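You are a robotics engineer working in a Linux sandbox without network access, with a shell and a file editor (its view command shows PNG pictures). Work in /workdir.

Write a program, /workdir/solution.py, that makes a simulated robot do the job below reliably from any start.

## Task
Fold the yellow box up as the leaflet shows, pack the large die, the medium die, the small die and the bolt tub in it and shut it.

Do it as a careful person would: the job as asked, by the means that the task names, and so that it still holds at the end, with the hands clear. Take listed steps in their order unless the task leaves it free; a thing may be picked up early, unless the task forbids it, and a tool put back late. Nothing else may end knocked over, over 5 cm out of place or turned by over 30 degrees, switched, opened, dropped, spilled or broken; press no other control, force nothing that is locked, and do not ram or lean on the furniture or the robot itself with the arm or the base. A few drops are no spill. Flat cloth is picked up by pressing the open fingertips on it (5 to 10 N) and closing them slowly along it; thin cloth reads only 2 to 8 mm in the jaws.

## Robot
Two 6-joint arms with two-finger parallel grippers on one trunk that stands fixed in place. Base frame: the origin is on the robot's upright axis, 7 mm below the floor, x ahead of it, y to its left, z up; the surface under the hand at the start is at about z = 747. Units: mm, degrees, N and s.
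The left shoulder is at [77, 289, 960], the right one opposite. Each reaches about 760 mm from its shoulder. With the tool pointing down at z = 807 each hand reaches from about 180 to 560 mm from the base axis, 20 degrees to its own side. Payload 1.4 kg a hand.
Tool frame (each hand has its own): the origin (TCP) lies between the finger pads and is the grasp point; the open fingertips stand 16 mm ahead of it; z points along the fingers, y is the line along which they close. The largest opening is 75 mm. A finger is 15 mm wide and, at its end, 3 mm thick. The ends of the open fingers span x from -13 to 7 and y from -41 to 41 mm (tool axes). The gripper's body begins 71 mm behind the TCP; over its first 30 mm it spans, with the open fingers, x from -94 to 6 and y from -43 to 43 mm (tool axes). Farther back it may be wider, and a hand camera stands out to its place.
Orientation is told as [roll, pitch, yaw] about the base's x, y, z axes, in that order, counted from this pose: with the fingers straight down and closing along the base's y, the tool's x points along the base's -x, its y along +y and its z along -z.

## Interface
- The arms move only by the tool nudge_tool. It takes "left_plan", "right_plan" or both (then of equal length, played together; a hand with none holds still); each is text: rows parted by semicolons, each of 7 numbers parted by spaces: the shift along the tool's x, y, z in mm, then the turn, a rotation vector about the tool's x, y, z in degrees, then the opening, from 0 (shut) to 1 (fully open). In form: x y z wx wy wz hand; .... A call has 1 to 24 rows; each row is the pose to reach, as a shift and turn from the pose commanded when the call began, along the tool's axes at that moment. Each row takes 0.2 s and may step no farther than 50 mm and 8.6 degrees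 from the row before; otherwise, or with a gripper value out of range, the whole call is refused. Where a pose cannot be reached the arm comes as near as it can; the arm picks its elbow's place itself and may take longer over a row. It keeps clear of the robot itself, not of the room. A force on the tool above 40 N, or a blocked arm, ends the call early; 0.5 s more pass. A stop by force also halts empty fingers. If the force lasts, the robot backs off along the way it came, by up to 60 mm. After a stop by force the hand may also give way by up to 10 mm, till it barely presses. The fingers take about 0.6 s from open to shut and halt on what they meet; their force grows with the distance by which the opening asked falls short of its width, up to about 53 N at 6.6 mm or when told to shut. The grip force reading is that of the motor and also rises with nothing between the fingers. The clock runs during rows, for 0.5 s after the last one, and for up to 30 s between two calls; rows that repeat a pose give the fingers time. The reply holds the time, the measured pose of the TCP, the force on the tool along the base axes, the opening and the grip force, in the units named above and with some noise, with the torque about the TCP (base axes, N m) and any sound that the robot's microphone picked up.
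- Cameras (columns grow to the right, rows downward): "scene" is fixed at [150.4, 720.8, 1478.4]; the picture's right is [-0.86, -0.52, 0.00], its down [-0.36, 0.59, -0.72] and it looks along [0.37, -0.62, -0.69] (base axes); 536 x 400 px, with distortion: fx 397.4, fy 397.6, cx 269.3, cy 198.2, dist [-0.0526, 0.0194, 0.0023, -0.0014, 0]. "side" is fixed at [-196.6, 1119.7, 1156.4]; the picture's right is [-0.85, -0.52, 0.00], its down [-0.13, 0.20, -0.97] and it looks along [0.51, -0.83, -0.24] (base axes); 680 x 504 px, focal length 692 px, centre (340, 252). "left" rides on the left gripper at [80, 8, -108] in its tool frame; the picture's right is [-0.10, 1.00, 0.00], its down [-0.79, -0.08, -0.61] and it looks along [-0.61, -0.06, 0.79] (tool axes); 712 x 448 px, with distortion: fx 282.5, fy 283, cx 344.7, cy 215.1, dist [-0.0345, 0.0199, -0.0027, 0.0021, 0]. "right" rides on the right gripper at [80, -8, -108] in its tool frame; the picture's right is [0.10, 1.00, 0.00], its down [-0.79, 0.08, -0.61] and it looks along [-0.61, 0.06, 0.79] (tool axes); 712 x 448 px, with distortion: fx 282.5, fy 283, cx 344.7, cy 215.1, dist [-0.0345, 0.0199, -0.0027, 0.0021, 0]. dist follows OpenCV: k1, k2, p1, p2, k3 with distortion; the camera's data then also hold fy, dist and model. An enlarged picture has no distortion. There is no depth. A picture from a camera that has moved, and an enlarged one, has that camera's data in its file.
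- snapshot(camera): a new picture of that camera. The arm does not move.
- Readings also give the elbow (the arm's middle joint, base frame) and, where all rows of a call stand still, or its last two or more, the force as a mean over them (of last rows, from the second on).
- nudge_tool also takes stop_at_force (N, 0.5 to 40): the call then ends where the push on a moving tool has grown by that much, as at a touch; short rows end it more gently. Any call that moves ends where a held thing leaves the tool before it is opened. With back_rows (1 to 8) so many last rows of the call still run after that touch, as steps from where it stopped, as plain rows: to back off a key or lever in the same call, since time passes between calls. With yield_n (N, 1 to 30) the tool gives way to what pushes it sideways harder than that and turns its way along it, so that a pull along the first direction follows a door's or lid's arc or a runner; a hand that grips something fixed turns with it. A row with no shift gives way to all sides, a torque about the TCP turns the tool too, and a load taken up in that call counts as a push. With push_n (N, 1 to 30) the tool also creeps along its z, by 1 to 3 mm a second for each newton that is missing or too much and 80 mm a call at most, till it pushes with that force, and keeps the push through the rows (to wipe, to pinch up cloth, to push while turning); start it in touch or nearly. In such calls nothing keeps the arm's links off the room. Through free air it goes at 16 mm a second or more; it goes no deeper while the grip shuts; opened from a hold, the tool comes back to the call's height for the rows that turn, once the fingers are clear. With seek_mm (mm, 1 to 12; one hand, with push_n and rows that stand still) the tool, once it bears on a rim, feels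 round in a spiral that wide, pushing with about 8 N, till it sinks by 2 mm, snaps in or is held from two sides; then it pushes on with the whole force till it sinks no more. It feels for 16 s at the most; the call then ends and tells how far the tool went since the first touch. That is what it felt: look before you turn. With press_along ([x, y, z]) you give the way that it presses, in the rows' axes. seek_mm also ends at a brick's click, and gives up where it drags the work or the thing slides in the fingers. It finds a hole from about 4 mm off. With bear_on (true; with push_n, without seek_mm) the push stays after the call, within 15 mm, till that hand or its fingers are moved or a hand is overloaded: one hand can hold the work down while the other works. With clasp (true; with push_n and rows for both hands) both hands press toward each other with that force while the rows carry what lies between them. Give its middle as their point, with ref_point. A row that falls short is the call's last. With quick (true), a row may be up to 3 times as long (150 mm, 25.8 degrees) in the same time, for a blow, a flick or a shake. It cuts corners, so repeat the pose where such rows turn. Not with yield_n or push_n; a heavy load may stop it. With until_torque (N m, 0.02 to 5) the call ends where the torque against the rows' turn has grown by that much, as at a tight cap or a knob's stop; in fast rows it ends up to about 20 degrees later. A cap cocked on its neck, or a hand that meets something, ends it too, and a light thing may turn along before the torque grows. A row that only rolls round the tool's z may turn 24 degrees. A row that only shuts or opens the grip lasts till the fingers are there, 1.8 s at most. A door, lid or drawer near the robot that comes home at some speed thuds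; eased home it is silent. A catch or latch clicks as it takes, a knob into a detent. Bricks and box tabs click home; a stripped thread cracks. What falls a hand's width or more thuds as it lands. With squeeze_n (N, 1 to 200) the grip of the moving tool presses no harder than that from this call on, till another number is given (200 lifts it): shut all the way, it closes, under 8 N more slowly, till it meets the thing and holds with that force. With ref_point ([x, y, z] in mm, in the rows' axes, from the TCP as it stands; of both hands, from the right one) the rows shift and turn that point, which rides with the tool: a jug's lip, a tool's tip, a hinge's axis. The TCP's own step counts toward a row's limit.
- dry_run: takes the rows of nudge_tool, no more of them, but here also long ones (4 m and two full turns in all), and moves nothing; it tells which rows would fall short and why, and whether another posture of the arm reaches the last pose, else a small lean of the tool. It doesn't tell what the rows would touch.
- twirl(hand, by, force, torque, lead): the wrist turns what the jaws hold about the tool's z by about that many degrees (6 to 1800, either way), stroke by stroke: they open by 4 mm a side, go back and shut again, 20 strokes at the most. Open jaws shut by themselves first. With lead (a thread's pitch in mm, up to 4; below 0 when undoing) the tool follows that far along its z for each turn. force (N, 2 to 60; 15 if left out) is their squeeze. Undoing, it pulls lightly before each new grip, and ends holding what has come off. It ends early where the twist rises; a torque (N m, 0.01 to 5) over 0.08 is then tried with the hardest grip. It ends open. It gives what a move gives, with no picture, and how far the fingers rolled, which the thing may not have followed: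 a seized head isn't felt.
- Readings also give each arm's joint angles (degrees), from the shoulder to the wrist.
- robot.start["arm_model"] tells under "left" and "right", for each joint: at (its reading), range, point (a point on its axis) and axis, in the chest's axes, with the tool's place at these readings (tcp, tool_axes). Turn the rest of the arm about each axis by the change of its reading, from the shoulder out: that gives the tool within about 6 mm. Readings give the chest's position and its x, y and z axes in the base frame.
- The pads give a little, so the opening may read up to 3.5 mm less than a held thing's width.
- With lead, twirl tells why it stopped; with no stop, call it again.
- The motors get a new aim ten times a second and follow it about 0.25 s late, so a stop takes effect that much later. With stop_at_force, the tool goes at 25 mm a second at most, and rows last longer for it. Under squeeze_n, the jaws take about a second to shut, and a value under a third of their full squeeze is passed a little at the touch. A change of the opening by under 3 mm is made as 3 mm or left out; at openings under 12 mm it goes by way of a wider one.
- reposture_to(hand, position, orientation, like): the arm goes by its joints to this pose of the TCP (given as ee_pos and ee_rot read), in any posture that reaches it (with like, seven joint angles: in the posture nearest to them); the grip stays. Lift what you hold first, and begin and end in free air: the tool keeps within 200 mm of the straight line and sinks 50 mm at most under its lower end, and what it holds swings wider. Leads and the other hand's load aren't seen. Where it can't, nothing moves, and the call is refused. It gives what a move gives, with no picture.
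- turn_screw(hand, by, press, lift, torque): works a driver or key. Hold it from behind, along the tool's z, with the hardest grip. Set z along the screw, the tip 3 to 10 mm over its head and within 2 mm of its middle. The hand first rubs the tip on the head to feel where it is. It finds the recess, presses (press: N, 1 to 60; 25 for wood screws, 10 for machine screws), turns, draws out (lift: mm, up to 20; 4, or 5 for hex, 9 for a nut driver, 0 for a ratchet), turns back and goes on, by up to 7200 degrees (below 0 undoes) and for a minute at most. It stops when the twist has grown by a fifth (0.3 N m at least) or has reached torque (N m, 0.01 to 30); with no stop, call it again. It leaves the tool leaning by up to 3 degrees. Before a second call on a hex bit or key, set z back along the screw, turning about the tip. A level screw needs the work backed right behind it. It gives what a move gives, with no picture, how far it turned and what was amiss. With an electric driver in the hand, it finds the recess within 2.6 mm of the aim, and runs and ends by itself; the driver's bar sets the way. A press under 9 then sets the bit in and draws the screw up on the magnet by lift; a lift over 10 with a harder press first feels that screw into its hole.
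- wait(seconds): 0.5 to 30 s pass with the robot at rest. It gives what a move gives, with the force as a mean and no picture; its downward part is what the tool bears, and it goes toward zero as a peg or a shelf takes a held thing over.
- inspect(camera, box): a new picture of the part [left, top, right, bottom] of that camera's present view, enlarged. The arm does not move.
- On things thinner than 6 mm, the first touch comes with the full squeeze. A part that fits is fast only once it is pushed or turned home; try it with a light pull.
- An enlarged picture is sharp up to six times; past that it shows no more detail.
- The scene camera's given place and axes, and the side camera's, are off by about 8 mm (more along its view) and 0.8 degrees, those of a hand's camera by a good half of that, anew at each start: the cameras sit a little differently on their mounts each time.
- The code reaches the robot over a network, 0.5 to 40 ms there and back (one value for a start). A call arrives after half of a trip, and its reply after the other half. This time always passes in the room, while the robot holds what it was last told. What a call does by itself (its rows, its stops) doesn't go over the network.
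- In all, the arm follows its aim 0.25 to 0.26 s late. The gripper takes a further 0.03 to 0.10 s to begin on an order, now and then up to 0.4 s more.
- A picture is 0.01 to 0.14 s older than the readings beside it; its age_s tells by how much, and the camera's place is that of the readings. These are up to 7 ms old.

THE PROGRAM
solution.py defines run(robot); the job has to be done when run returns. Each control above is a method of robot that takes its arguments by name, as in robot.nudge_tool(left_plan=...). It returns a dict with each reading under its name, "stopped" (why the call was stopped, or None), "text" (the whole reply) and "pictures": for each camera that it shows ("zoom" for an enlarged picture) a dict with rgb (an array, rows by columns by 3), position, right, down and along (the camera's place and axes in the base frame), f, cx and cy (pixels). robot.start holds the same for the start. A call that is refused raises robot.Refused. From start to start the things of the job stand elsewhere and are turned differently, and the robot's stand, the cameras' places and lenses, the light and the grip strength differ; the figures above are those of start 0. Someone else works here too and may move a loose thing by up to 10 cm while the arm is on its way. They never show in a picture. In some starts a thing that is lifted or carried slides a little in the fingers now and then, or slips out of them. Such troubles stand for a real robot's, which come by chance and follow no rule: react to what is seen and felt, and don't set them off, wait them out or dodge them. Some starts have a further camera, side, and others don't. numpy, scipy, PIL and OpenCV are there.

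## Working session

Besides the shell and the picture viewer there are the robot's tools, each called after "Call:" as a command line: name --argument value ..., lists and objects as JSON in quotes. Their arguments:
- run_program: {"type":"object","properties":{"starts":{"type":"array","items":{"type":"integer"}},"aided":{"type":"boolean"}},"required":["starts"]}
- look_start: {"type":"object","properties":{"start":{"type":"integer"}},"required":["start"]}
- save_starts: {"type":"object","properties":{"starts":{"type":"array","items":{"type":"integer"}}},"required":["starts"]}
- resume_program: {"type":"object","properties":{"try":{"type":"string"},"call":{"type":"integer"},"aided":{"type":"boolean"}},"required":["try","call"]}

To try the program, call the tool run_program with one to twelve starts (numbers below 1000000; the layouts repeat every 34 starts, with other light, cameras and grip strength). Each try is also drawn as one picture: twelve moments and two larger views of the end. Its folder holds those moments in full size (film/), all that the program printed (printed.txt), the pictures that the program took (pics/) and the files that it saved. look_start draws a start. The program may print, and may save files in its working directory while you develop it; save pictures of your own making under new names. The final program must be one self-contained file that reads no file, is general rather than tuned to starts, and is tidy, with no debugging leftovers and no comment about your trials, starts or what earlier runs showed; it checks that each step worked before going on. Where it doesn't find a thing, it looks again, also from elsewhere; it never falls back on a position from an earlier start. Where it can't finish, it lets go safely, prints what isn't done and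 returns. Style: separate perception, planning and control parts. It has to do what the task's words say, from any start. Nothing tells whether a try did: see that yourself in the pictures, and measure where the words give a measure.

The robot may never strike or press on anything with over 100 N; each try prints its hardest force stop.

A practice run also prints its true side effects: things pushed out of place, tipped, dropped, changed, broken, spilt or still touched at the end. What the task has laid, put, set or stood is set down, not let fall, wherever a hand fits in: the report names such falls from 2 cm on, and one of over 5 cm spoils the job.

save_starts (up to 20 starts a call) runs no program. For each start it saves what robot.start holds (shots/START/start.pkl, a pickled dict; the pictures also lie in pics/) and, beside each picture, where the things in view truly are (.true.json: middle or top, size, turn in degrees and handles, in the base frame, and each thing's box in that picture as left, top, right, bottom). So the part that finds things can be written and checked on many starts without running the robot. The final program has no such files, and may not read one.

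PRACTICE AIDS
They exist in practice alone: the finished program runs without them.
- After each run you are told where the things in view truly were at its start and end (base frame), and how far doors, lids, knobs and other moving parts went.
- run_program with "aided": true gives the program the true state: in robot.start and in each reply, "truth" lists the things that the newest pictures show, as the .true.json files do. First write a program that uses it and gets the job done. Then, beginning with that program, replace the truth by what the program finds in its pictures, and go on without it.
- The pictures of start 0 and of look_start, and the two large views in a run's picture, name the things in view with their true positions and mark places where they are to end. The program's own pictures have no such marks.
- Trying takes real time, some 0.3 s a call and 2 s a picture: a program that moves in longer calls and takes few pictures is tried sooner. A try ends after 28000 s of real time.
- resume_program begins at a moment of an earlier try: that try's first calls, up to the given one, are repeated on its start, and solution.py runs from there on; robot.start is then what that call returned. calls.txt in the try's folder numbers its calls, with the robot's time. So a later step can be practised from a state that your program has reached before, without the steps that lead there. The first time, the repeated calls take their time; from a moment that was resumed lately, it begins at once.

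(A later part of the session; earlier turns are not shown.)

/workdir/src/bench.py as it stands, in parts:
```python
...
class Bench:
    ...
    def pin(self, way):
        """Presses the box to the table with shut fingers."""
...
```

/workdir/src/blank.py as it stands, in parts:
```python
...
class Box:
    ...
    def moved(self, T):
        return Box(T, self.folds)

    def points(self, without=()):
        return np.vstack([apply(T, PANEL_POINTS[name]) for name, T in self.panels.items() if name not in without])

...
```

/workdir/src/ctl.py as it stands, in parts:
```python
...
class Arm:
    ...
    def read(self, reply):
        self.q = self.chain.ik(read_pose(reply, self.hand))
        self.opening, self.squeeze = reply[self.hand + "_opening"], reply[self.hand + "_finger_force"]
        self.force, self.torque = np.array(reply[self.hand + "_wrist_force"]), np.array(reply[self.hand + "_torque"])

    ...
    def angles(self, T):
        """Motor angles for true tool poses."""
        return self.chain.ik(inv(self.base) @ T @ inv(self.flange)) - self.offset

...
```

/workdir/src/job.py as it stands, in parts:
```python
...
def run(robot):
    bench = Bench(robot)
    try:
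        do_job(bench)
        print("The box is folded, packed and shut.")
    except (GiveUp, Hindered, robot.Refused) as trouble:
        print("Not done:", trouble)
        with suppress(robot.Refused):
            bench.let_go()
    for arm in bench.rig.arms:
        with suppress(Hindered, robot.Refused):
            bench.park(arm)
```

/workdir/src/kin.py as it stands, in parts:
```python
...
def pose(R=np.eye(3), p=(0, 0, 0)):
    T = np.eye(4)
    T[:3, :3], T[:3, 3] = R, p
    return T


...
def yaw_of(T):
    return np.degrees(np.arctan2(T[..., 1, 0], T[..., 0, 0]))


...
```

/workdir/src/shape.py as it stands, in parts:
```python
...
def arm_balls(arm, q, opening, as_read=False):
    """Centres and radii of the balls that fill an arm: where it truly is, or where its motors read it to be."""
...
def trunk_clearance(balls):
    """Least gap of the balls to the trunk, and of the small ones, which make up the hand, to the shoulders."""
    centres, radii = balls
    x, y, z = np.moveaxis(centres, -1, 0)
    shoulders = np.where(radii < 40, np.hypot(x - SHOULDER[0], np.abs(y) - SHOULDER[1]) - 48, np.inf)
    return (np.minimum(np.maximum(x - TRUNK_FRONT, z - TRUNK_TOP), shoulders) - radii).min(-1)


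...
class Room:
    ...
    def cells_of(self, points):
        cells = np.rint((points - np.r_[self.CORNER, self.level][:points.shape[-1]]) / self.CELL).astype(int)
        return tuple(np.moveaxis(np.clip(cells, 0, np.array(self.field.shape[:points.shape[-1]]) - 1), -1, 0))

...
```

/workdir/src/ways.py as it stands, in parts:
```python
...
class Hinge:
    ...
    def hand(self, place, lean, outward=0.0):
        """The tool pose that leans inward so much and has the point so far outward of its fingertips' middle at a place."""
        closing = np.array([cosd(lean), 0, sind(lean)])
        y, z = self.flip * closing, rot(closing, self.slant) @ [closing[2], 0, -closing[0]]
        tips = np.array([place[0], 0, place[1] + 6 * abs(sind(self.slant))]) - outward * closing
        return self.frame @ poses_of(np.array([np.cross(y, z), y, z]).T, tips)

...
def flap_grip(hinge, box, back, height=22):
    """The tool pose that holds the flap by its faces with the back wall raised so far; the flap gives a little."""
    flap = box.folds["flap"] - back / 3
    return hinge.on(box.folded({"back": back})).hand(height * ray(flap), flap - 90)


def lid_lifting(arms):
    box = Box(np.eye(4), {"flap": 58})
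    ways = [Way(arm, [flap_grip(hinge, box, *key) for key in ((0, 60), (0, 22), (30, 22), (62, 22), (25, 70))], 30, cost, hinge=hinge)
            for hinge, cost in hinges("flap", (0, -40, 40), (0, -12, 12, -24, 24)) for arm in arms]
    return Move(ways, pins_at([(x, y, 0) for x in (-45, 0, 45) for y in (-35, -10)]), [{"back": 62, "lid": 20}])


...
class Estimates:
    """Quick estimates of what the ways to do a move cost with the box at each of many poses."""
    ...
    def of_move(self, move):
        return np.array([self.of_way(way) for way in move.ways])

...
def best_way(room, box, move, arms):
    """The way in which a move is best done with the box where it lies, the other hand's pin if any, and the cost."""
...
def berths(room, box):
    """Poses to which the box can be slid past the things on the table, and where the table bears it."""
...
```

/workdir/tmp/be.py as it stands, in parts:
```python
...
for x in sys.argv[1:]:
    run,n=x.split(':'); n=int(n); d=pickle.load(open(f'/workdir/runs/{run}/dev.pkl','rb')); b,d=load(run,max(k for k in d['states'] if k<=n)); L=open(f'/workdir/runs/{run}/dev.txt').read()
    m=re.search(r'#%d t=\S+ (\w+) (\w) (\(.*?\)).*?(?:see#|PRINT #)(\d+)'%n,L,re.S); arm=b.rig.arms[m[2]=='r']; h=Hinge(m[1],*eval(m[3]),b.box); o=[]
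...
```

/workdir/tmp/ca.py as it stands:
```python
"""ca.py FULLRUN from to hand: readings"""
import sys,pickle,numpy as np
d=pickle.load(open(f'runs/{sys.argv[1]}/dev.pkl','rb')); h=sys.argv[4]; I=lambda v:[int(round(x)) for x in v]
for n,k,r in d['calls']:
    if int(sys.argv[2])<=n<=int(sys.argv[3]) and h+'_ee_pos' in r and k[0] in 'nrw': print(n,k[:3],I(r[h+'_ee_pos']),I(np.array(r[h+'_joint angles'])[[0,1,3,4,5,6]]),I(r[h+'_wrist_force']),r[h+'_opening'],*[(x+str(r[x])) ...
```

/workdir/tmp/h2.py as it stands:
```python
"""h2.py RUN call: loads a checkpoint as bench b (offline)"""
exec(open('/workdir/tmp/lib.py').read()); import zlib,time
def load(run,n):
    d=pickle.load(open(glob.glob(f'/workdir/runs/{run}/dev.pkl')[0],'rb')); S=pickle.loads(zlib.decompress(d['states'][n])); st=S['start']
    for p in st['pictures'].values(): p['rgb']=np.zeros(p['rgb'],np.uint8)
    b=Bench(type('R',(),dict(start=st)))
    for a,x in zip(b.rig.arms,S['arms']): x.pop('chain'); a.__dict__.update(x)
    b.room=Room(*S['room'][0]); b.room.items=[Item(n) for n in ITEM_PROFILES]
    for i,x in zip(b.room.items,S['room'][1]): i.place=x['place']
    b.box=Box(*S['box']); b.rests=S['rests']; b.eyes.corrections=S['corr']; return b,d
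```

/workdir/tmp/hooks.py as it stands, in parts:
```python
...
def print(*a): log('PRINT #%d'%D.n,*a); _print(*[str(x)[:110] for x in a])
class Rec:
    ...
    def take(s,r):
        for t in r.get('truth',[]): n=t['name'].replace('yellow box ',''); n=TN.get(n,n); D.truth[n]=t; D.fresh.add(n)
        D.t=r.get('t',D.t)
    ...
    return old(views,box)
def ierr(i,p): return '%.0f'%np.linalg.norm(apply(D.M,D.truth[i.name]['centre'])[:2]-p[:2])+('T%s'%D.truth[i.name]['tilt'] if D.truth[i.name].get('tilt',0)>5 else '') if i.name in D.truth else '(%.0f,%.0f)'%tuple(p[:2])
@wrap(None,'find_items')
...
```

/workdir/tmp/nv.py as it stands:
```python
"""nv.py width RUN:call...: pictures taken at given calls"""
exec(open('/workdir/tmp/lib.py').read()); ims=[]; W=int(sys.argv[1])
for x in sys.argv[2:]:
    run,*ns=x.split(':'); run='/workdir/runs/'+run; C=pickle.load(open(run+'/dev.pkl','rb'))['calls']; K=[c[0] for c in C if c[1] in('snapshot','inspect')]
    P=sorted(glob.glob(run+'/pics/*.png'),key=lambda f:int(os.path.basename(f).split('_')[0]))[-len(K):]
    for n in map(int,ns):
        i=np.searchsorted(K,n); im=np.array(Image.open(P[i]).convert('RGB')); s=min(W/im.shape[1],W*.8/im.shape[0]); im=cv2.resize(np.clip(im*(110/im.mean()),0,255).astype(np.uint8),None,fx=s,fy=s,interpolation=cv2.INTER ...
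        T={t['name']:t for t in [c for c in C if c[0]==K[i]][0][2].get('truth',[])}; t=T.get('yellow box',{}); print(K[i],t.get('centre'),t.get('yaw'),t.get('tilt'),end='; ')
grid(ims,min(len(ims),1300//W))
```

```bash
cd /workdir; for r in runs/144* runs/147*; do echo -n "${r#runs/} "; grep "rolling#" $r/dev.txt | sed 's/.*tip \[ *[-0-9.]* *\([-0-9.]*\) *\([-0-9.]*\) *\].*op \([0-9]*\).*/(\1,\2|\3)/' | tr '\n' ' '; echo; done; python tmp/ca.py 147_start100 409 414 right;python tmp/ca.py 147_start103 484 490 right;python tmp/ca.py 147_start96 450 455 right
```

```text
144_start79 (-69.9,38.6|38) (-75.3,5.|45) 
144_start81 (-75.7,41.5|38) (-83.4,1.6|45) 
144_start83 (-76.2,36.9|42) (-78.,4.8|47) 
144_start89 (-76.1,2.6|40) 
144_start90 (-69.6,36.2|41) (-76.5,3.7|45) 
144_start91 (-73.5,38.4|40) (-77.,35.7|46) (-67.7,33.1|48) (-66.6,31.9|47) (-69.4,32.5|48) (-67.3,32.5|46) (-65.4,26.3|46) 
144_start92 (-75.3,36.9|38) (-79.5,2.6|45) 
144_start93 (-74.9,10.7|38) 
144_start94 (-74.8,0.3|41) 
144_start95 (-74.3,36.2|41) (-76.7,3.3|45) 
147_start100 (-75.8,41.2|42) (-76.,38.2|47) (-76.8,9.4|54) 
147_start101 (-74.5,38.4|38) (-95.1,3.7|54) (-76.1,10.8|38) 
147_start103 (-74.,40.1|39) (-77.1,32.|47) (-72.8,28.3|54) (-69.7,29.3|56) (-67.4,23.5|54) 
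147_start105 (-70.4,35.4|38) (-77.7,7.8|47) 
147_start113 (-72.6,33.9|40) (-81.4,6.|51) 
147_start120 (-75.4,33.6|38) (-82.3,3.5|50) 
147_start96 (-73.6,31.8|39) (-77.2,5.5|54) 
147_start97 (-75.6,37.8|39) (-78.7,3.4|45) 
147_start98 (-76.6,9.5|38) 
147_start99 (-75.9,34.5|40) (-81.,3.1|48) 
409 nud [319, 47, 814] [61, 30, 109, 26, 95, -107] [-2, -4, 1] 53.8 
410 nud [321, 46, 814] [60, 30, 109, 26, 95, -107] [2, 4, -1] 53.8 
411 nud [332, 118, 797] [64, 46, 86, 36, 96, -104] [-2, -8, 3] 53.8 
412 nud [331, 115, 779] [64, 49, 85, 36, 96, -104] [0, -3, 7] 54.2 
413 nud [329, 110, 751] [64, 52, 86, 32, 97, -103] [-2, -1, 5] 54.6 stopped in row 6 (right hand): the force on the tool passed 
414 nud [334, 127, 766] [64, 53, 80, 36, 97, -105] [-2, -6, 2] 53.8 
484 nud [334, 92, 829] [66, 35, 103, 20, 106, -101] [2, 4, -1] 47.2 
485 nud [334, 89, 827] [66, 35, 104, 20, 106, -101] [2, 4, -1] 47.2 
486 nud [342, 160, 816] [68, 50, 78, 32, 107, -99] [-2, -9, 2] 47.2 
487 nud [340, 156, 800] [68, 53, 77, 33, 107, -99] [-2, -5, 12] 47.6 
488 nud [339, 154, 788] [69, 55, 77, 32, 110, -97] [-4, -1, 21] 47.6 
489 nud [342, 158, 777] [69, 56, 77, 30, 109, -97] [0, 2, 2] 47.6 stopped in row 1 (right hand): the force on the tool passed 
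490 nud [344, 158, 779] [68, 56, 76, 30, 109, -98] [0, 0, 0] 63.7 
450 nud [407, -42, 836] [28, 38, 90, 41, 77, 44] [1, -1, -1] 54.4 
451 nud [405, -43, 836] [28, 38, 90, 42, 77, 43] [-2, -1, -2] 54.4 
452 nud [414, 20, 807] [34, 50, 76, 43, 78, 50] [-5, -5, 4] 54.4 
453 nud [414, 20, 791] [34, 52, 75, 42, 79, 50] [-1, -1, 10] 54.6 
454 nud [411, 8, 765] [34, 53, 78, 39, 80, 49] [-1, -1, 6] 54.8 stopped in row 6 (right hand): the force on the tool passed 
455 nud [412, 23, 778] [35, 55, 72, 44, 81, 50] [-4, -4, 3] 54.4 
```

```bash
cd /workdir && python tmp/nv.py 520 147_start101:762:772:790; cat src/blank.py | sed -n 1,60p
```

```text
762 [422.0, 58.0, 750.0] 19.0 0; 772 [415.0, 79.0, 750.0] 16.0 0; 790 [410.0, 100.0, 750.0] 12.0 0; CARD = 3.0


def mirrored(half):
    return half + [(-x, y) for x, y in reversed(half)]


def blank_panels():
    """name -> (parent, point on the crease, axis that folds it up, outline), all in the flat blank."""
    panels = {
        "floor": (None, (0, 0), (1, 0), mirrored([(86.5, -71.5), (86.5, 71.5)])),
        "front": ("floor", (0, -71.5), (-1, 0), mirrored([(88, -119.6), (88, -71.5)])),
        "top": ("front", (0, -119.6), (-1, 0), mirrored([(84, -126.4), (84, -119.6)])),
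        "inner": ("top", (0, -126.4), (-1, 0), mirrored([(29.5, -172.7), (32, -175.6), (62.5, -175.6), (65, -172.7),
                                                          (81.1, -172.7), (84, -126.4)])),
        "back": ("floor", (0, 71.5), (1, 0), mirrored([(86.5, 71.5), (86.5, 119.6)])),
        "lid": ("back", (0, 119.6), (1, 0), mirrored([(82.8, 119.6), (82.8, 252.7)])),
        "flap": ("lid", (0, 252.7), (1, 0), mirrored([(77.7, 252.7), (65.6, 292.7)])),
    }
    one_side = {
        "side": ("floor", (86.5, 0), (0, -1), [(86.5, -68.1), (134.7, -68.1), (134.7, 68.1), (86.5, 68.1)]),
        "front_ear": ("side", (0, -68.1), (-1, 0), [(89.5, -128.3), (122.8, -128.3), (132.8, -108.2), (132.8, -68.1),
                                                    (89.5, -68.1)]),
        "back_ear": ("side", (0, 68.1), (1, 0), [(89.5, 68.1), (132.8, 68.1), (132.8, 103.9), (122.7, 123.9),
                                                 (89.5, 123.9)]),
        "wing": ("lid", (82, 0), (0, -1), [(82, 125.5), (90.1, 127.7), (99.2, 133.8), (110.2, 147.3), (122.1, 169.7),
                                           (122.1, 230.8), (82, 246.4)]),
    }
    for label, s in (("near_", -1), ("far_", 1)):
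        for name, (parent, (x, y), (ax, ay), outline) in one_side.items():
            panels[label + name] = (label + parent if parent == "side" else parent, (s * x, y), (ax, s * ay),
                                    [(s * a, b) for a, b in outline][::s])
    return panels


PANELS = blank_panels()
NAMES = list(PANELS)
SLOTS = [[(a, -67.3), (a, -62.8), (b, -62.8), (b, -67.3)] for a, b in ((29, 66), (-66, -29))]


def panel_poses(folds):
    """For each panel, what carries its points from the flat blank to where they are at these fold angles."""
    poses = {}
    for name, (parent, point, axis, _) in PANELS.items():
        R, p = rot([*axis, 0], folds.get(name, 0.0)), np.array([*point, CARD / 2])
        poses[name] = (poses[parent] if parent else np.eye(4)) @ pose(R, p - R @ p)
    return poses


def panel_map():
    """Which panel covers each half millimetre of the flat blank, counted from 1."""
    labels = np.zeros((1000, 600), np.uint8)
    for number, panel in enumerate(PANELS.values(), 1):
        cv2.fillPoly(labels, [np.rint((np.array(panel[3]) + [150, 190]) * 32).astype(np.int32)], number, shift=4)
    return labels


PANEL_MAP = panel_map()
```

View /workdir/tmp/m.png

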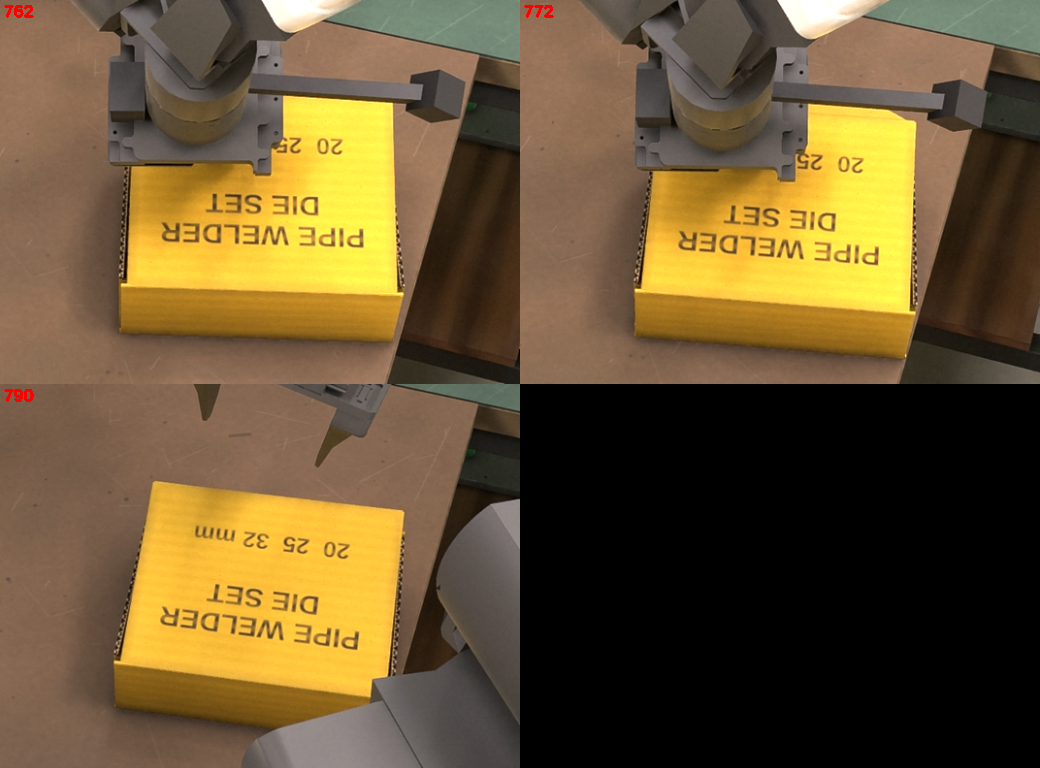

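```bash
cd /workdir && python - <<'EOF'
import pickle
d=pickle.load(open('runs/147_start101/dev.pkl','rb'))
for n,k,r in d['calls']:
    if 744<=n<=792 and k in('snapshot','inspect'):
        print(n,k,{t['name'][11:]:t['now'] for t in r.get('truth',[]) if 'now' in t and t['name'][11:] in('lid','lid flap','back wall','inner wall','wall top','front wall')})
EOF
python tmp/ca.py 147_start101 755 779 right | cut -c1-90;python tmp/ca.py 147_start101 755 779 left | cut -c1-90
```

```text
753 snapshot {'lid': 67.2, 'lid flap': 50.0, 'wall top': 91.6, 'inner wall': 87.5, 'front wall': 89.4, 'back wall': 90.5}
754 inspect {'lid': 67.2, 'lid flap': 50.0, 'wall top': 91.6, 'inner wall': 87.5, 'front wall': 89.4, 'back wall': 90.5}
761 snapshot {'lid': 72.5, 'lid flap': 50.8, 'wall top': 91.6, 'inner wall': 87.5, 'front wall': 89.4, 'back wall': 86.1}
762 inspect {'lid': 72.5, 'lid flap': 50.8, 'wall top': 91.6, 'inner wall': 87.5, 'front wall': 89.4, 'back wall': 86.1}
771 snapshot {'lid': 75.6, 'lid flap': 50.8, 'wall top': 91.6, 'inner wall': 87.5, 'front wall': 89.4}
772 inspect {'lid': 75.6, 'lid flap': 50.8, 'wall top': 91.6, 'inner wall': 87.5, 'front wall': 89.4}
786 snapshot {'lid': 77.8, 'back wall': 85.7, 'lid flap': 89.4, 'wall top': 91.6}
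789 snapshot {'lid flap': 89.4, 'wall top': 91.6, 'lid': 77.8, 'inner wall': 87.5, 'front wall': 89.4}
790 inspect {'lid flap': 89.4, 'wall top': 91.6, 'lid': 77.8, 'inner wall': 87.5, 'front wall': 89.4}
792 inspect {'back wall': 85.7, 'lid': 77.8, 'lid flap': 89.4}
755 nud [435, -48, 856] [20, 55, 62, 64, 50, 3] [7, 2, -2] 0.0 
756 nud [436, -50, 863] [20, 54, 62, 63, 50, 3] [9, 3, 0] 0.0 
757 nud [425, -14, 829] [25, 55, 67, 53, 52, 10] [0, -3, 3] 0.0 
758 nud [427, -20, 818] [24, 56, 68, 52, 52, 8] [1, -2, 2] 0.0 
759 nud [426, -22, 813] [24, 56, 68, 51, 52, 8] [-2, -2, 3] 0.0 
760 nud [440, -77, 866] [17, 55, 59, 69, 51, -2] [-1, 0, -1] 0.0 
763 nud [429, -39, 853] [21, 53, 65, 60, 51, 6] [5, 1, 0] 0.0 
764 nud [430, -41, 857] [21, 53, 65, 60, 51, 6] [0, 0, -3] 0.0 
765 nud [430, -38, 864] [21, 52, 65, 60, 50, 6] [5, 1, -3] 0.0 
766 nud [431, -40, 862] [21, 52, 65, 60, 50, 6] [-4, -1, 1] 0.0 
767 nud [418, 4, 830] [27, 54, 68, 50, 51, 13] [1, -4, 2] 0.0 
768 nud [420, 1, 822] [26, 55, 69, 49, 51, 12] [2, -1, 5] 0.0 
769 nud [420, 1, 822] [26, 55, 69, 48, 51, 12] [1, -1, 6] 0.0 
770 nud [437, -64, 869] [18, 54, 61, 67, 50, 1] [2, 1, -2] 0.0 
773 nud [416, -18, 849] [24, 49, 74, 50, 51, 14] [8, 2, -1] 0.0 
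774 nud [418, -20, 851] [24, 49, 74, 50, 51, 14] [2, 1, -3] 0.0 
775 nud [418, -20, 854] [24, 48, 74, 50, 51, 14] [2, 2, -1] 0.0 
776 nud [409, 26, 825] [30, 52, 74, 41, 53, 22] [-3, -7, 2] 0.0 
777 nud [407, 27, 816] [30, 53, 75, 40, 53, 21] [1, 0, 2] 0.0 
778 nud [407, 26, 814] [30, 53, 75, 40, 53, 20] [-2, -2, 3] 0.0 
779 nud [422, -43, 870] [21, 48, 72, 57, 50, 10] [1, 1, -2] 0.0 
755 nud [428, 43, 844] [22, 33, 103, 20, 66, 49] [-1, 1, 4] 0.0 
756 nud [428, 43, 844] [22, 33, 103, 20, 66, 49] [-2, 1, 2] 0.0 
757 nud [427, 46, 840] [22, 33, 103, 21, 66, 49] [0, 1, 3] 0.0 
758 nud [429, 42, 839] [22, 34, 102, 20, 64, 47] [-8, 10, 15] 0.0 
759 nud [429, 42, 838] [22, 35, 102, 20, 64, 47] [-9, 11, 20] 0.0 
760 nud [428, 46, 849] [21, 33, 102, 22, 64, 47] [3, -1, -2] 0.0 
763 nud [428, 46, 849] [21, 33, 102, 22, 64, 47] [3, -1, -2] 0.0 
764 nud [428, 46, 849] [21, 33, 102, 22, 64, 47] [2, 0, -2] 0.0 
765 nud [428, 46, 849] [21, 33, 102, 22, 64, 47] [2, 0, -2] 0.0 
766 nud [428, 46, 850] [21, 33, 102, 22, 64, 47] [2, 0, -2] 0.0 
767 nud [427, 46, 849] [21, 33, 102, 22, 64, 47] [2, -1, -3] 0.0 
768 nud [427, 47, 842] [21, 34, 104, 18, 61, 46] [-3, 6, 14] 0.0 
769 nud [427, 47, 842] [20, 34, 104, 18, 60, 46] [-3, 6, 18] 0.0 
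770 nud [419, 57, 848] [20, 32, 104, 23, 62, 44] [0, 0, -2] 0.0 
773 nud [419, 57, 848] [20, 32, 104, 23, 62, 44] [1, 0, -2] 0.0 
774 nud [419, 57, 848] [20, 32, 104, 23, 62, 44] [0, 0, -3] 0.0 
775 nud [419, 57, 848] [20, 32, 104, 23, 62, 44] [1, 0, -2] 0.0 
776 nud [419, 58, 849] [20, 32, 104, 23, 62, 44] [0, 0, -3] 0.0 
777 nud [419, 60, 845] [19, 33, 104, 21, 57, 40] [-1, 3, 14] 0.0 
778 nud [418, 59, 844] [18, 33, 105, 20, 57, 40] [-1, 2, 17] 0.0 
779 nud [410, 75, 847] [18, 31, 104, 26, 60, 38] [-1, -1, -4] 0.0 
```

```bash
cd /workdir; cat > tmp/sh.py <<'EOF'
"""sh.py RUNS: shutting summary"""
import pickle,glob,sys,re
for r in sorted(sum((glob.glob('/workdir/runs/'+a+'*') for a in sys.argv[1:]),[])):
    t=open(r+'/dev.txt').read()
    if 'shut -' not in t: continue
    n0=int(re.search(r'#(\d+) t=\d+ shut',t)[1]); t=t[t.index('shut -'):]; d=pickle.load(open(r+'/dev.pkl','rb')); F=[];P=[]
    for n,k,x in d['calls']:
        for q in x.get('truth',[]) if n>n0 else []:
            if q['name'].endswith('lid flap') and (not F or F[-1]!=round(q['now'])): F.append(round(q['now']))
            if q['name']=='yellow box' and (not P or P[-1]!=q['centre']): P.append(q['centre'])
    print(r.split('/')[-1],F,[round(((a[0]-b[0])**2+(a[1]-b[1])**2)**.5) for a,b in zip(P,P[1:])],*[m[0][0]+'(%.0f,%.0f)'%(float(m[1]),float(m[2])) for m in re.findall(r'(tucked|lowered|home)#\d+ tip \[ *\S+ +(\S+) +([-\d.]+)',t)],'OK' if 'is folded' in t else 'NO')
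EOF
python tmp/sh.py 13[0-9] 14
```

```text
130_start37 [52, 90, 95, -2, 18, 19, 30, -2, 17, 31, 29, -2, 16, 28, -2, 15, 16] [5, 5, 9, 5] t(-52,71) l(-14,80) h(-18,53) t(-48,77) l(-18,63) h(-21,53) t(-49,75) l(-18,62) h(-21,53) t(-49,75) l(-17,61) h(-20,53) NO
130_start40 [47, 59, 54, 55, 54, 79, 82, 54, 75, 83, 42, 55, 54] [47, 39, 3, 1, 1, 1, 1, 44, 40, 1, 3, 2, 1, 1] t(-45,73) l(-18,72) h(-23,61) t(-55,68) l(-11,85) h(-22,48) t(-53,70) l(-13,84) h(-30,48) NO
131_start37 [52, 96, 88, 84, 85, 84, 88, 85] [9, 2, 19, 24] t(-48,70) l(-16,57) h(-19,46) t(-39,52) l(-9,50) h(-15,47) OK
132_start68 [53, 109, 89, 88, 85, 88, 85] [3, 3] t(-47,66) l(-20,60) h(-22,47) h(-16,47) OK
132_start70 [52, 114, 101, 89, 88, 85] [] t(-48,66) l(-19,62) h(-22,46) OK
132_start73 [56, 106, 90, 89, 88, 84] [4, 3] t(-50,67) l(-18,60) h(-21,47) OK
132_start75 [52, 111, 102, 88, 85, 88, 85, 88, 85] [2] t(-50,65) l(-20,64) h(-21,47) h(-16,47) h(-15,47) OK
132_start76 [53, 113, 100, 89, 88, 85] [] t(-47,69) l(-18,62) h(-21,46) OK
132_start77 [60, 113, 99, 90, 88, 85] [1] t(-48,65) l(-18,63) h(-21,47) OK
132_start78 [50, 94, 89, 88, 84, 88, 85] [11, 2] t(-47,66) l(-18,61) h(-20,48) h(-15,48) OK
135_start74 [50, 116, 105, 89, 88, 85] [] t(-48,65) l(-17,62) h(-20,46) OK
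135_start85 [52, 91, 96, 89, 110, 111, 86, 88, 86] [1, 13, 1] t(-49,68) l(-18,83) l(-18,82) t(-46,50) l(-25,82) l(-22,70) h(-18,48) OK
135_start86 [53, 104, 89, 88, 84] [3, 2] t(-52,66) l(-17,60) h(-20,48) OK
135_start87 [54, 102, 88, 87, 88, 85, 88, 84, 88, 84, 88, 84] [4, 1] t(-51,68) l(-16,56) h(-18,47) h(-17,47) h(-17,47) h(-17,47) NO
135_start88 [50, 114, 104, 88, 85] [] t(-50,64) l(-18,64) h(-21,48) OK
144_start81 [52, 104, 90, 88, 84] [1] t(-53,67) l(-19,61) h(-22,48) OK
144_start83 [50, 104, 89, 88, 84] [2, 2] t(-52,69) l(-16,58) h(-18,48) OK
144_start89 [50, 83, 90, 89, 50, 91, 97, 89, 94, 87, 88, 84] [10, 1, 16, 21] t(-52,69) l(-16,82) l(-15,81) t(-45,58) l(-22,86) l(-22,84) t(-38,51) l(-16,55) h(-19,47) OK
144_start91 [53, 104, 90, 88, 84] [2] t(-52,71) l(-18,59) h(-20,46) OK
144_start92 [52, 110, 100, 99, 88, 85] [1] t(-51,67) l(-17,61) h(-20,48) OK
144_start93 [52, 108, 90, 89, 88, 84] [2, 3] t(-50,67) l(-19,60) h(-21,48) OK
144_start94 [53, 112, 99, 88, 85] [1] t(-50,65) l(-17,62) h(-20,48) OK
144_start95 [52, 105, 90, 89, 88, 84] [1] t(-52,69) l(-16,59) h(-19,48) OK
146_start90 [53, 110, 104, 89, 88, 85] [1, 1] t(-52,65) l(-17,64) h(-21,49) OK
147_start100 [50, 110, 101, 89, 88, 84] [] t(-52,68) l(-19,64) h(-22,48) OK
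147_start101 [50, 84, 90, 51, 84, 83, 51, 89, 90, 89] [12, 18, 4, 16, 5] t(-50,67) l(-15,82) l(-14,81) t(-43,68) l(-23,86) l(-22,85) t(-44,63) l(-30,88) l(-30,87) NO
147_start103 [51, 107, 90, 88, 84] [2, 1] t(-51,68) l(-18,59) h(-21,47) OK
147_start105 [56, 113, 87, 88, 85] [3, 1] t(-49,67) l(-18,56) h(-21,48) OK
147_start120 [50, 89, 96, 89, 116, 92, 90, 88, 85] [10, 6, 3] t(-50,66) l(-16,82) l(-17,81) t(-43,54) l(-21,64) h(-22,48) OK
147_start96 [50, 102, 89, 88, 84] [0, 0, 2, 1] t(-52,66) l(-17,58) h(-20,46) OK
147_start97 [49, 90, 96, 89, 112, 95, 89, 88, 85] [1, 9, 1, 3, 1] t(-50,64) l(-17,85) l(-17,84) t(-42,53) l(-19,65) h(-22,50) OK
147_start98 [50, 88, 94, 52, 92, 88, 84] [12, 15] t(-48,66) l(-16,83) l(-16,82) t(-45,59) l(-17,57) h(-22,47) OK
147_start99 [52, 95, 88, 84] [8, 1] t(-49,69) l(-19,58) h(-20,48) OK
```

```bash
cd /workdir && for a in "731 734" "804 807" "929 933"; do python tmp/ca.py 147_start113 $a left | cut -c1-75; done; cat > tmp/w.py <<'EOF'
exec(open('/workdir/tmp/h2.py').read())
import re
b,d=load('147_start113',min(pickle.load(open('runs/147_start113/dev.pkl','rb'))['states']))
for r in sorted(glob.glob('runs/1[34]*/dev.pkl')):
    d=pickle.load(open(r,'rb'))
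    for n,k,x in d['calls']:
        for key in x:
            if 'out of reach' in key and 'body' in str(x[key]):
                arm=b.rig.left if key.startswith('left') else b.rig.right
                q=np.array(x[arm.hand+'_joint angles'])[[0,1,3,4,5,6]]; c,rad=arm_balls(arm,q,x[arm.hand+'_opening'],True)
                g=np.array([trunk_clearance((c[i:i+1],rad[i:i+1])) for i in range(len(rad))]); j=g.argmin()
                nh=len(rad)-15; G=np.linalg.norm(c[:nh,None]-c[-5:],axis=-1)-rad[:nh,None]-45
                print(r[5:-8],n,arm.hand[0],q.round(),'gap %.0f'%g[j],c[j].round(),rad[j],'cam',c[nh-1].round(),'wrist',c[nh+2].round(),'upper %.0f'%G.min(),re.findall(r'short by ([\d.]+)',str(x[key])))
EOF
python tmp/w.py | tail -14
```

```text
731 nud [223, 292, 798] [-26, 29, 133, 47, 54, -33] [1, 0, 2] 29.9 
732 nud [225, 293, 798] [-26, 29, 132, 47, 54, -33] [-1, 0, -2] 29.9 
733 nud [226, 294, 798] [-26, 29, 132, 46, 54, -33] [2, 0, -2] 29.9 
734 nud [230, 289, 793] [-24, 29, 133, 44, 54, -31] [0, 1, 3] 29.9 left han
804 nud [222, 322, 796] [-36, 30, 132, 47, 55, -33] [0, -1, 2] 30.2 
805 nud [223, 322, 797] [-36, 29, 132, 46, 54, -33] [0, 1, -2] 30.2 
806 nud [225, 324, 798] [-36, 29, 132, 46, 54, -33] [-1, 0, -3] 30.2 
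807 nud [231, 323, 792] [-35, 29, 132, 44, 54, -31] [0, 2, 3] 30.2 left han
929 nud [223, 378, 798] [-49, 32, 126, 51, 56, -35] [0, -1, 2] 30.4 
930 nud [224, 377, 798] [-48, 32, 126, 51, 56, -35] [0, 3, -2] 30.4 
931 nud [225, 380, 798] [-49, 32, 126, 51, 56, -35] [0, 0, -1] 30.4 
932 nud [226, 379, 798] [-48, 32, 126, 51, 56, -35] [-1, 0, -3] 30.4 
933 nud [230, 374, 791] [-47, 32, 127, 48, 56, -32] [-1, 0, 2] 30.4 left ha
135_start88 143 l [ 25.  18. 147.   8.  92. 100.] gap 29 [224. 176. 795.] 12.0 cam [234.  84. 866.] wrist [262. 205. 988.] upper 139 ['4.0']
135_start88 187 l [ 26.  24. 142.  11.  81. 101.] gap 30 [225. 146. 798.] 12.0 cam [244.  66. 881.] wrist [281. 191. 979.] upper 156 ['8.0']
139_start81 382 l [ 42.  31. 124.   7.  98.  20.] gap 21 [221. 119. 834.] 17.0 cam [221. 119. 834.] wrist [295.  90. 990.] upper 193 ['3.0']
147_start113 734 l [-24.  29. 133.  44.  54. -31.] gap 7 [159. 377. 882.] 17.0 cam [159. 377. 882.] wrist [316. 416. 975.] upper 69 ['5.0']
147_start113 735 l [-24.  30. 133.  43.  54. -31.] gap 6 [159. 376. 881.] 17.0 cam [159. 376. 881.] wrist [315. 415. 974.] upper 70 ['24.0']
147_start113 807 l [-35.  29. 132.  44.  54. -31.] gap 7 [145. 396. 882.] 17.0 cam [145. 396. 882.] wrist [291. 463. 976.] upper 71 ['6.0']
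147_start113 808 l [-35.  29. 132.  44.  54. -31.] gap 7 [145. 395. 882.] 17.0 cam [145. 395. 882.] wrist [291. 463. 976.] upper 72 ['22.0']
147_start113 857 l [-35.  30. 132.  44.  54. -32.] gap 7 [145. 397. 882.] 17.0 cam [145. 397. 882.] wrist [293. 463. 976.] upper 72 ['8.0']
147_start113 858 l [-35.  30. 132.  44.  53. -31.] gap 5 [145. 396. 880.] 17.0 cam [145. 396. 880.] wrist [291. 463. 975.] upper 73 ['19.0']
147_start113 933 l [-47.  32. 127.  48.  56. -32.] gap 8 [134. 431. 883.] 17.0 cam [134. 431. 883.] wrist [267. 524. 975.] upper 90 ['11.0']
```

```bash
cd /workdir && cat > tmp/w.py <<'EOF'
exec(open('/workdir/tmp/h2.py').read())
b,d=load('147_start113',713); arms=b.rig.arms
mv=lid_lifting(arms); way,pin,c=best_way(b.room,b.box,mv,arms); h=way.hinge; print(h.along,h.flip,h.slant,c,pin.cost)
a=way.arm; q=a.angles(b.box.pose@way.keys)
for ar in (0,1):
    B=arm_balls(a,q,30,ar); print(trunk_clearance(B),B[0][:2,-16])
print(a.offset,a.base[:3,3], b.room.level, b.box.folds['flap'])
q=a.angles(np.array([flap_grip(h,b.box,0,z) for z in (60,22)]))
for ar in (0,1):
    B=arm_balls(a,q,30,ar); print(trunk_clearance(B),B[0][:2,-16])
S=pickle.loads(zlib.decompress(d['states'][713])); lv,tb,fx=S['room'][0]
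im=np.dstack([tb*90,tb*90,np.clip(fx,0,255)]).astype(np.uint8)
for p in b.box.points(): im[b.room.cells_of(p[:2])]=(0,255,255)
for i in b.room.items: cv2.circle(im,b.room.cells_of(i.place[:2])[::-1],3,(255,255,255))
cv2.imwrite('tmp/m.png',cv2.resize(im[::-1,::-1],None,fx=2,fy=2,interpolation=0))
P=berths(b.room,b.box); E=Estimates(b.room,P).of_move(mv); o=np.argsort(E.min(0)); print(len(P))
for k in o[:200:20]:
    w,p,c=best_way(b.room,b.box.moved(P[k]),mv,arms); print(P[k][:2,3],'%.0f'%yaw_of(P[k]),'%.1f'%E[:,k].min(),w.arm.hand,w.hinge.flip,w.hinge.slant,'%.1f %.1f'%(c,p.cost))
EOF
python tmp/w.py
```

```text
-40 1 12 10.03470814903607 0.14388431202722576
[34.  12.4 42.9 56.9 31.6] [[160.7 346.7 919.6]
 [164.3 326.9 887.4]]
[36.5  8.2 42.  56.9 31.2] [[161.6 351.3 915.4]
 [165.1 331.3 883.2]]
[-0.4  0.1  0.   0.4 -0.1  2.7] [-0.4  2.3 -0.2] 743.3011725596684 46.52859114125765
[18.5 -9.1] [[155.1 378.  893.5]
 [159.7 352.3 865.9]]
[ 13.4 -14.3] [[156.4 382.  888.4]
 [160.9 356.3 860.7]]
305
[310.  20.] 10 1.6 left 1 12 8.0 0.2
[325. -20.] 20 3.8 left 1 12 10.1 0.1
[310. -20.] 20 7.9 left 1 12 47.9 0.0
[340. -40.] 10 10.5 left 1 0 80.9 0.1
[325. 140.] 30 14.1 left 1 12 32.2 0.1
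[340. -60.] 10 17.1 left 1 0 51.8 0.1Traceback (most recent call last):
  File "/workdir/tmp/w.py", line 18, in <module>
    w,p,c=best_way(b.room,b.box.moved(P[k]),mv,arms); print(P[k][:2,3],'%.0f'%yaw_of(P[k]),'%.1f'%E[:,k].min(),w.arm.hand,w.hinge.flip,w.hinge.slant,'%.1f %.1f'%(c,p.cost))
                                                                                                               ^^^^^
AttributeError: 'NoneType' object has no attribute 'arm'
```

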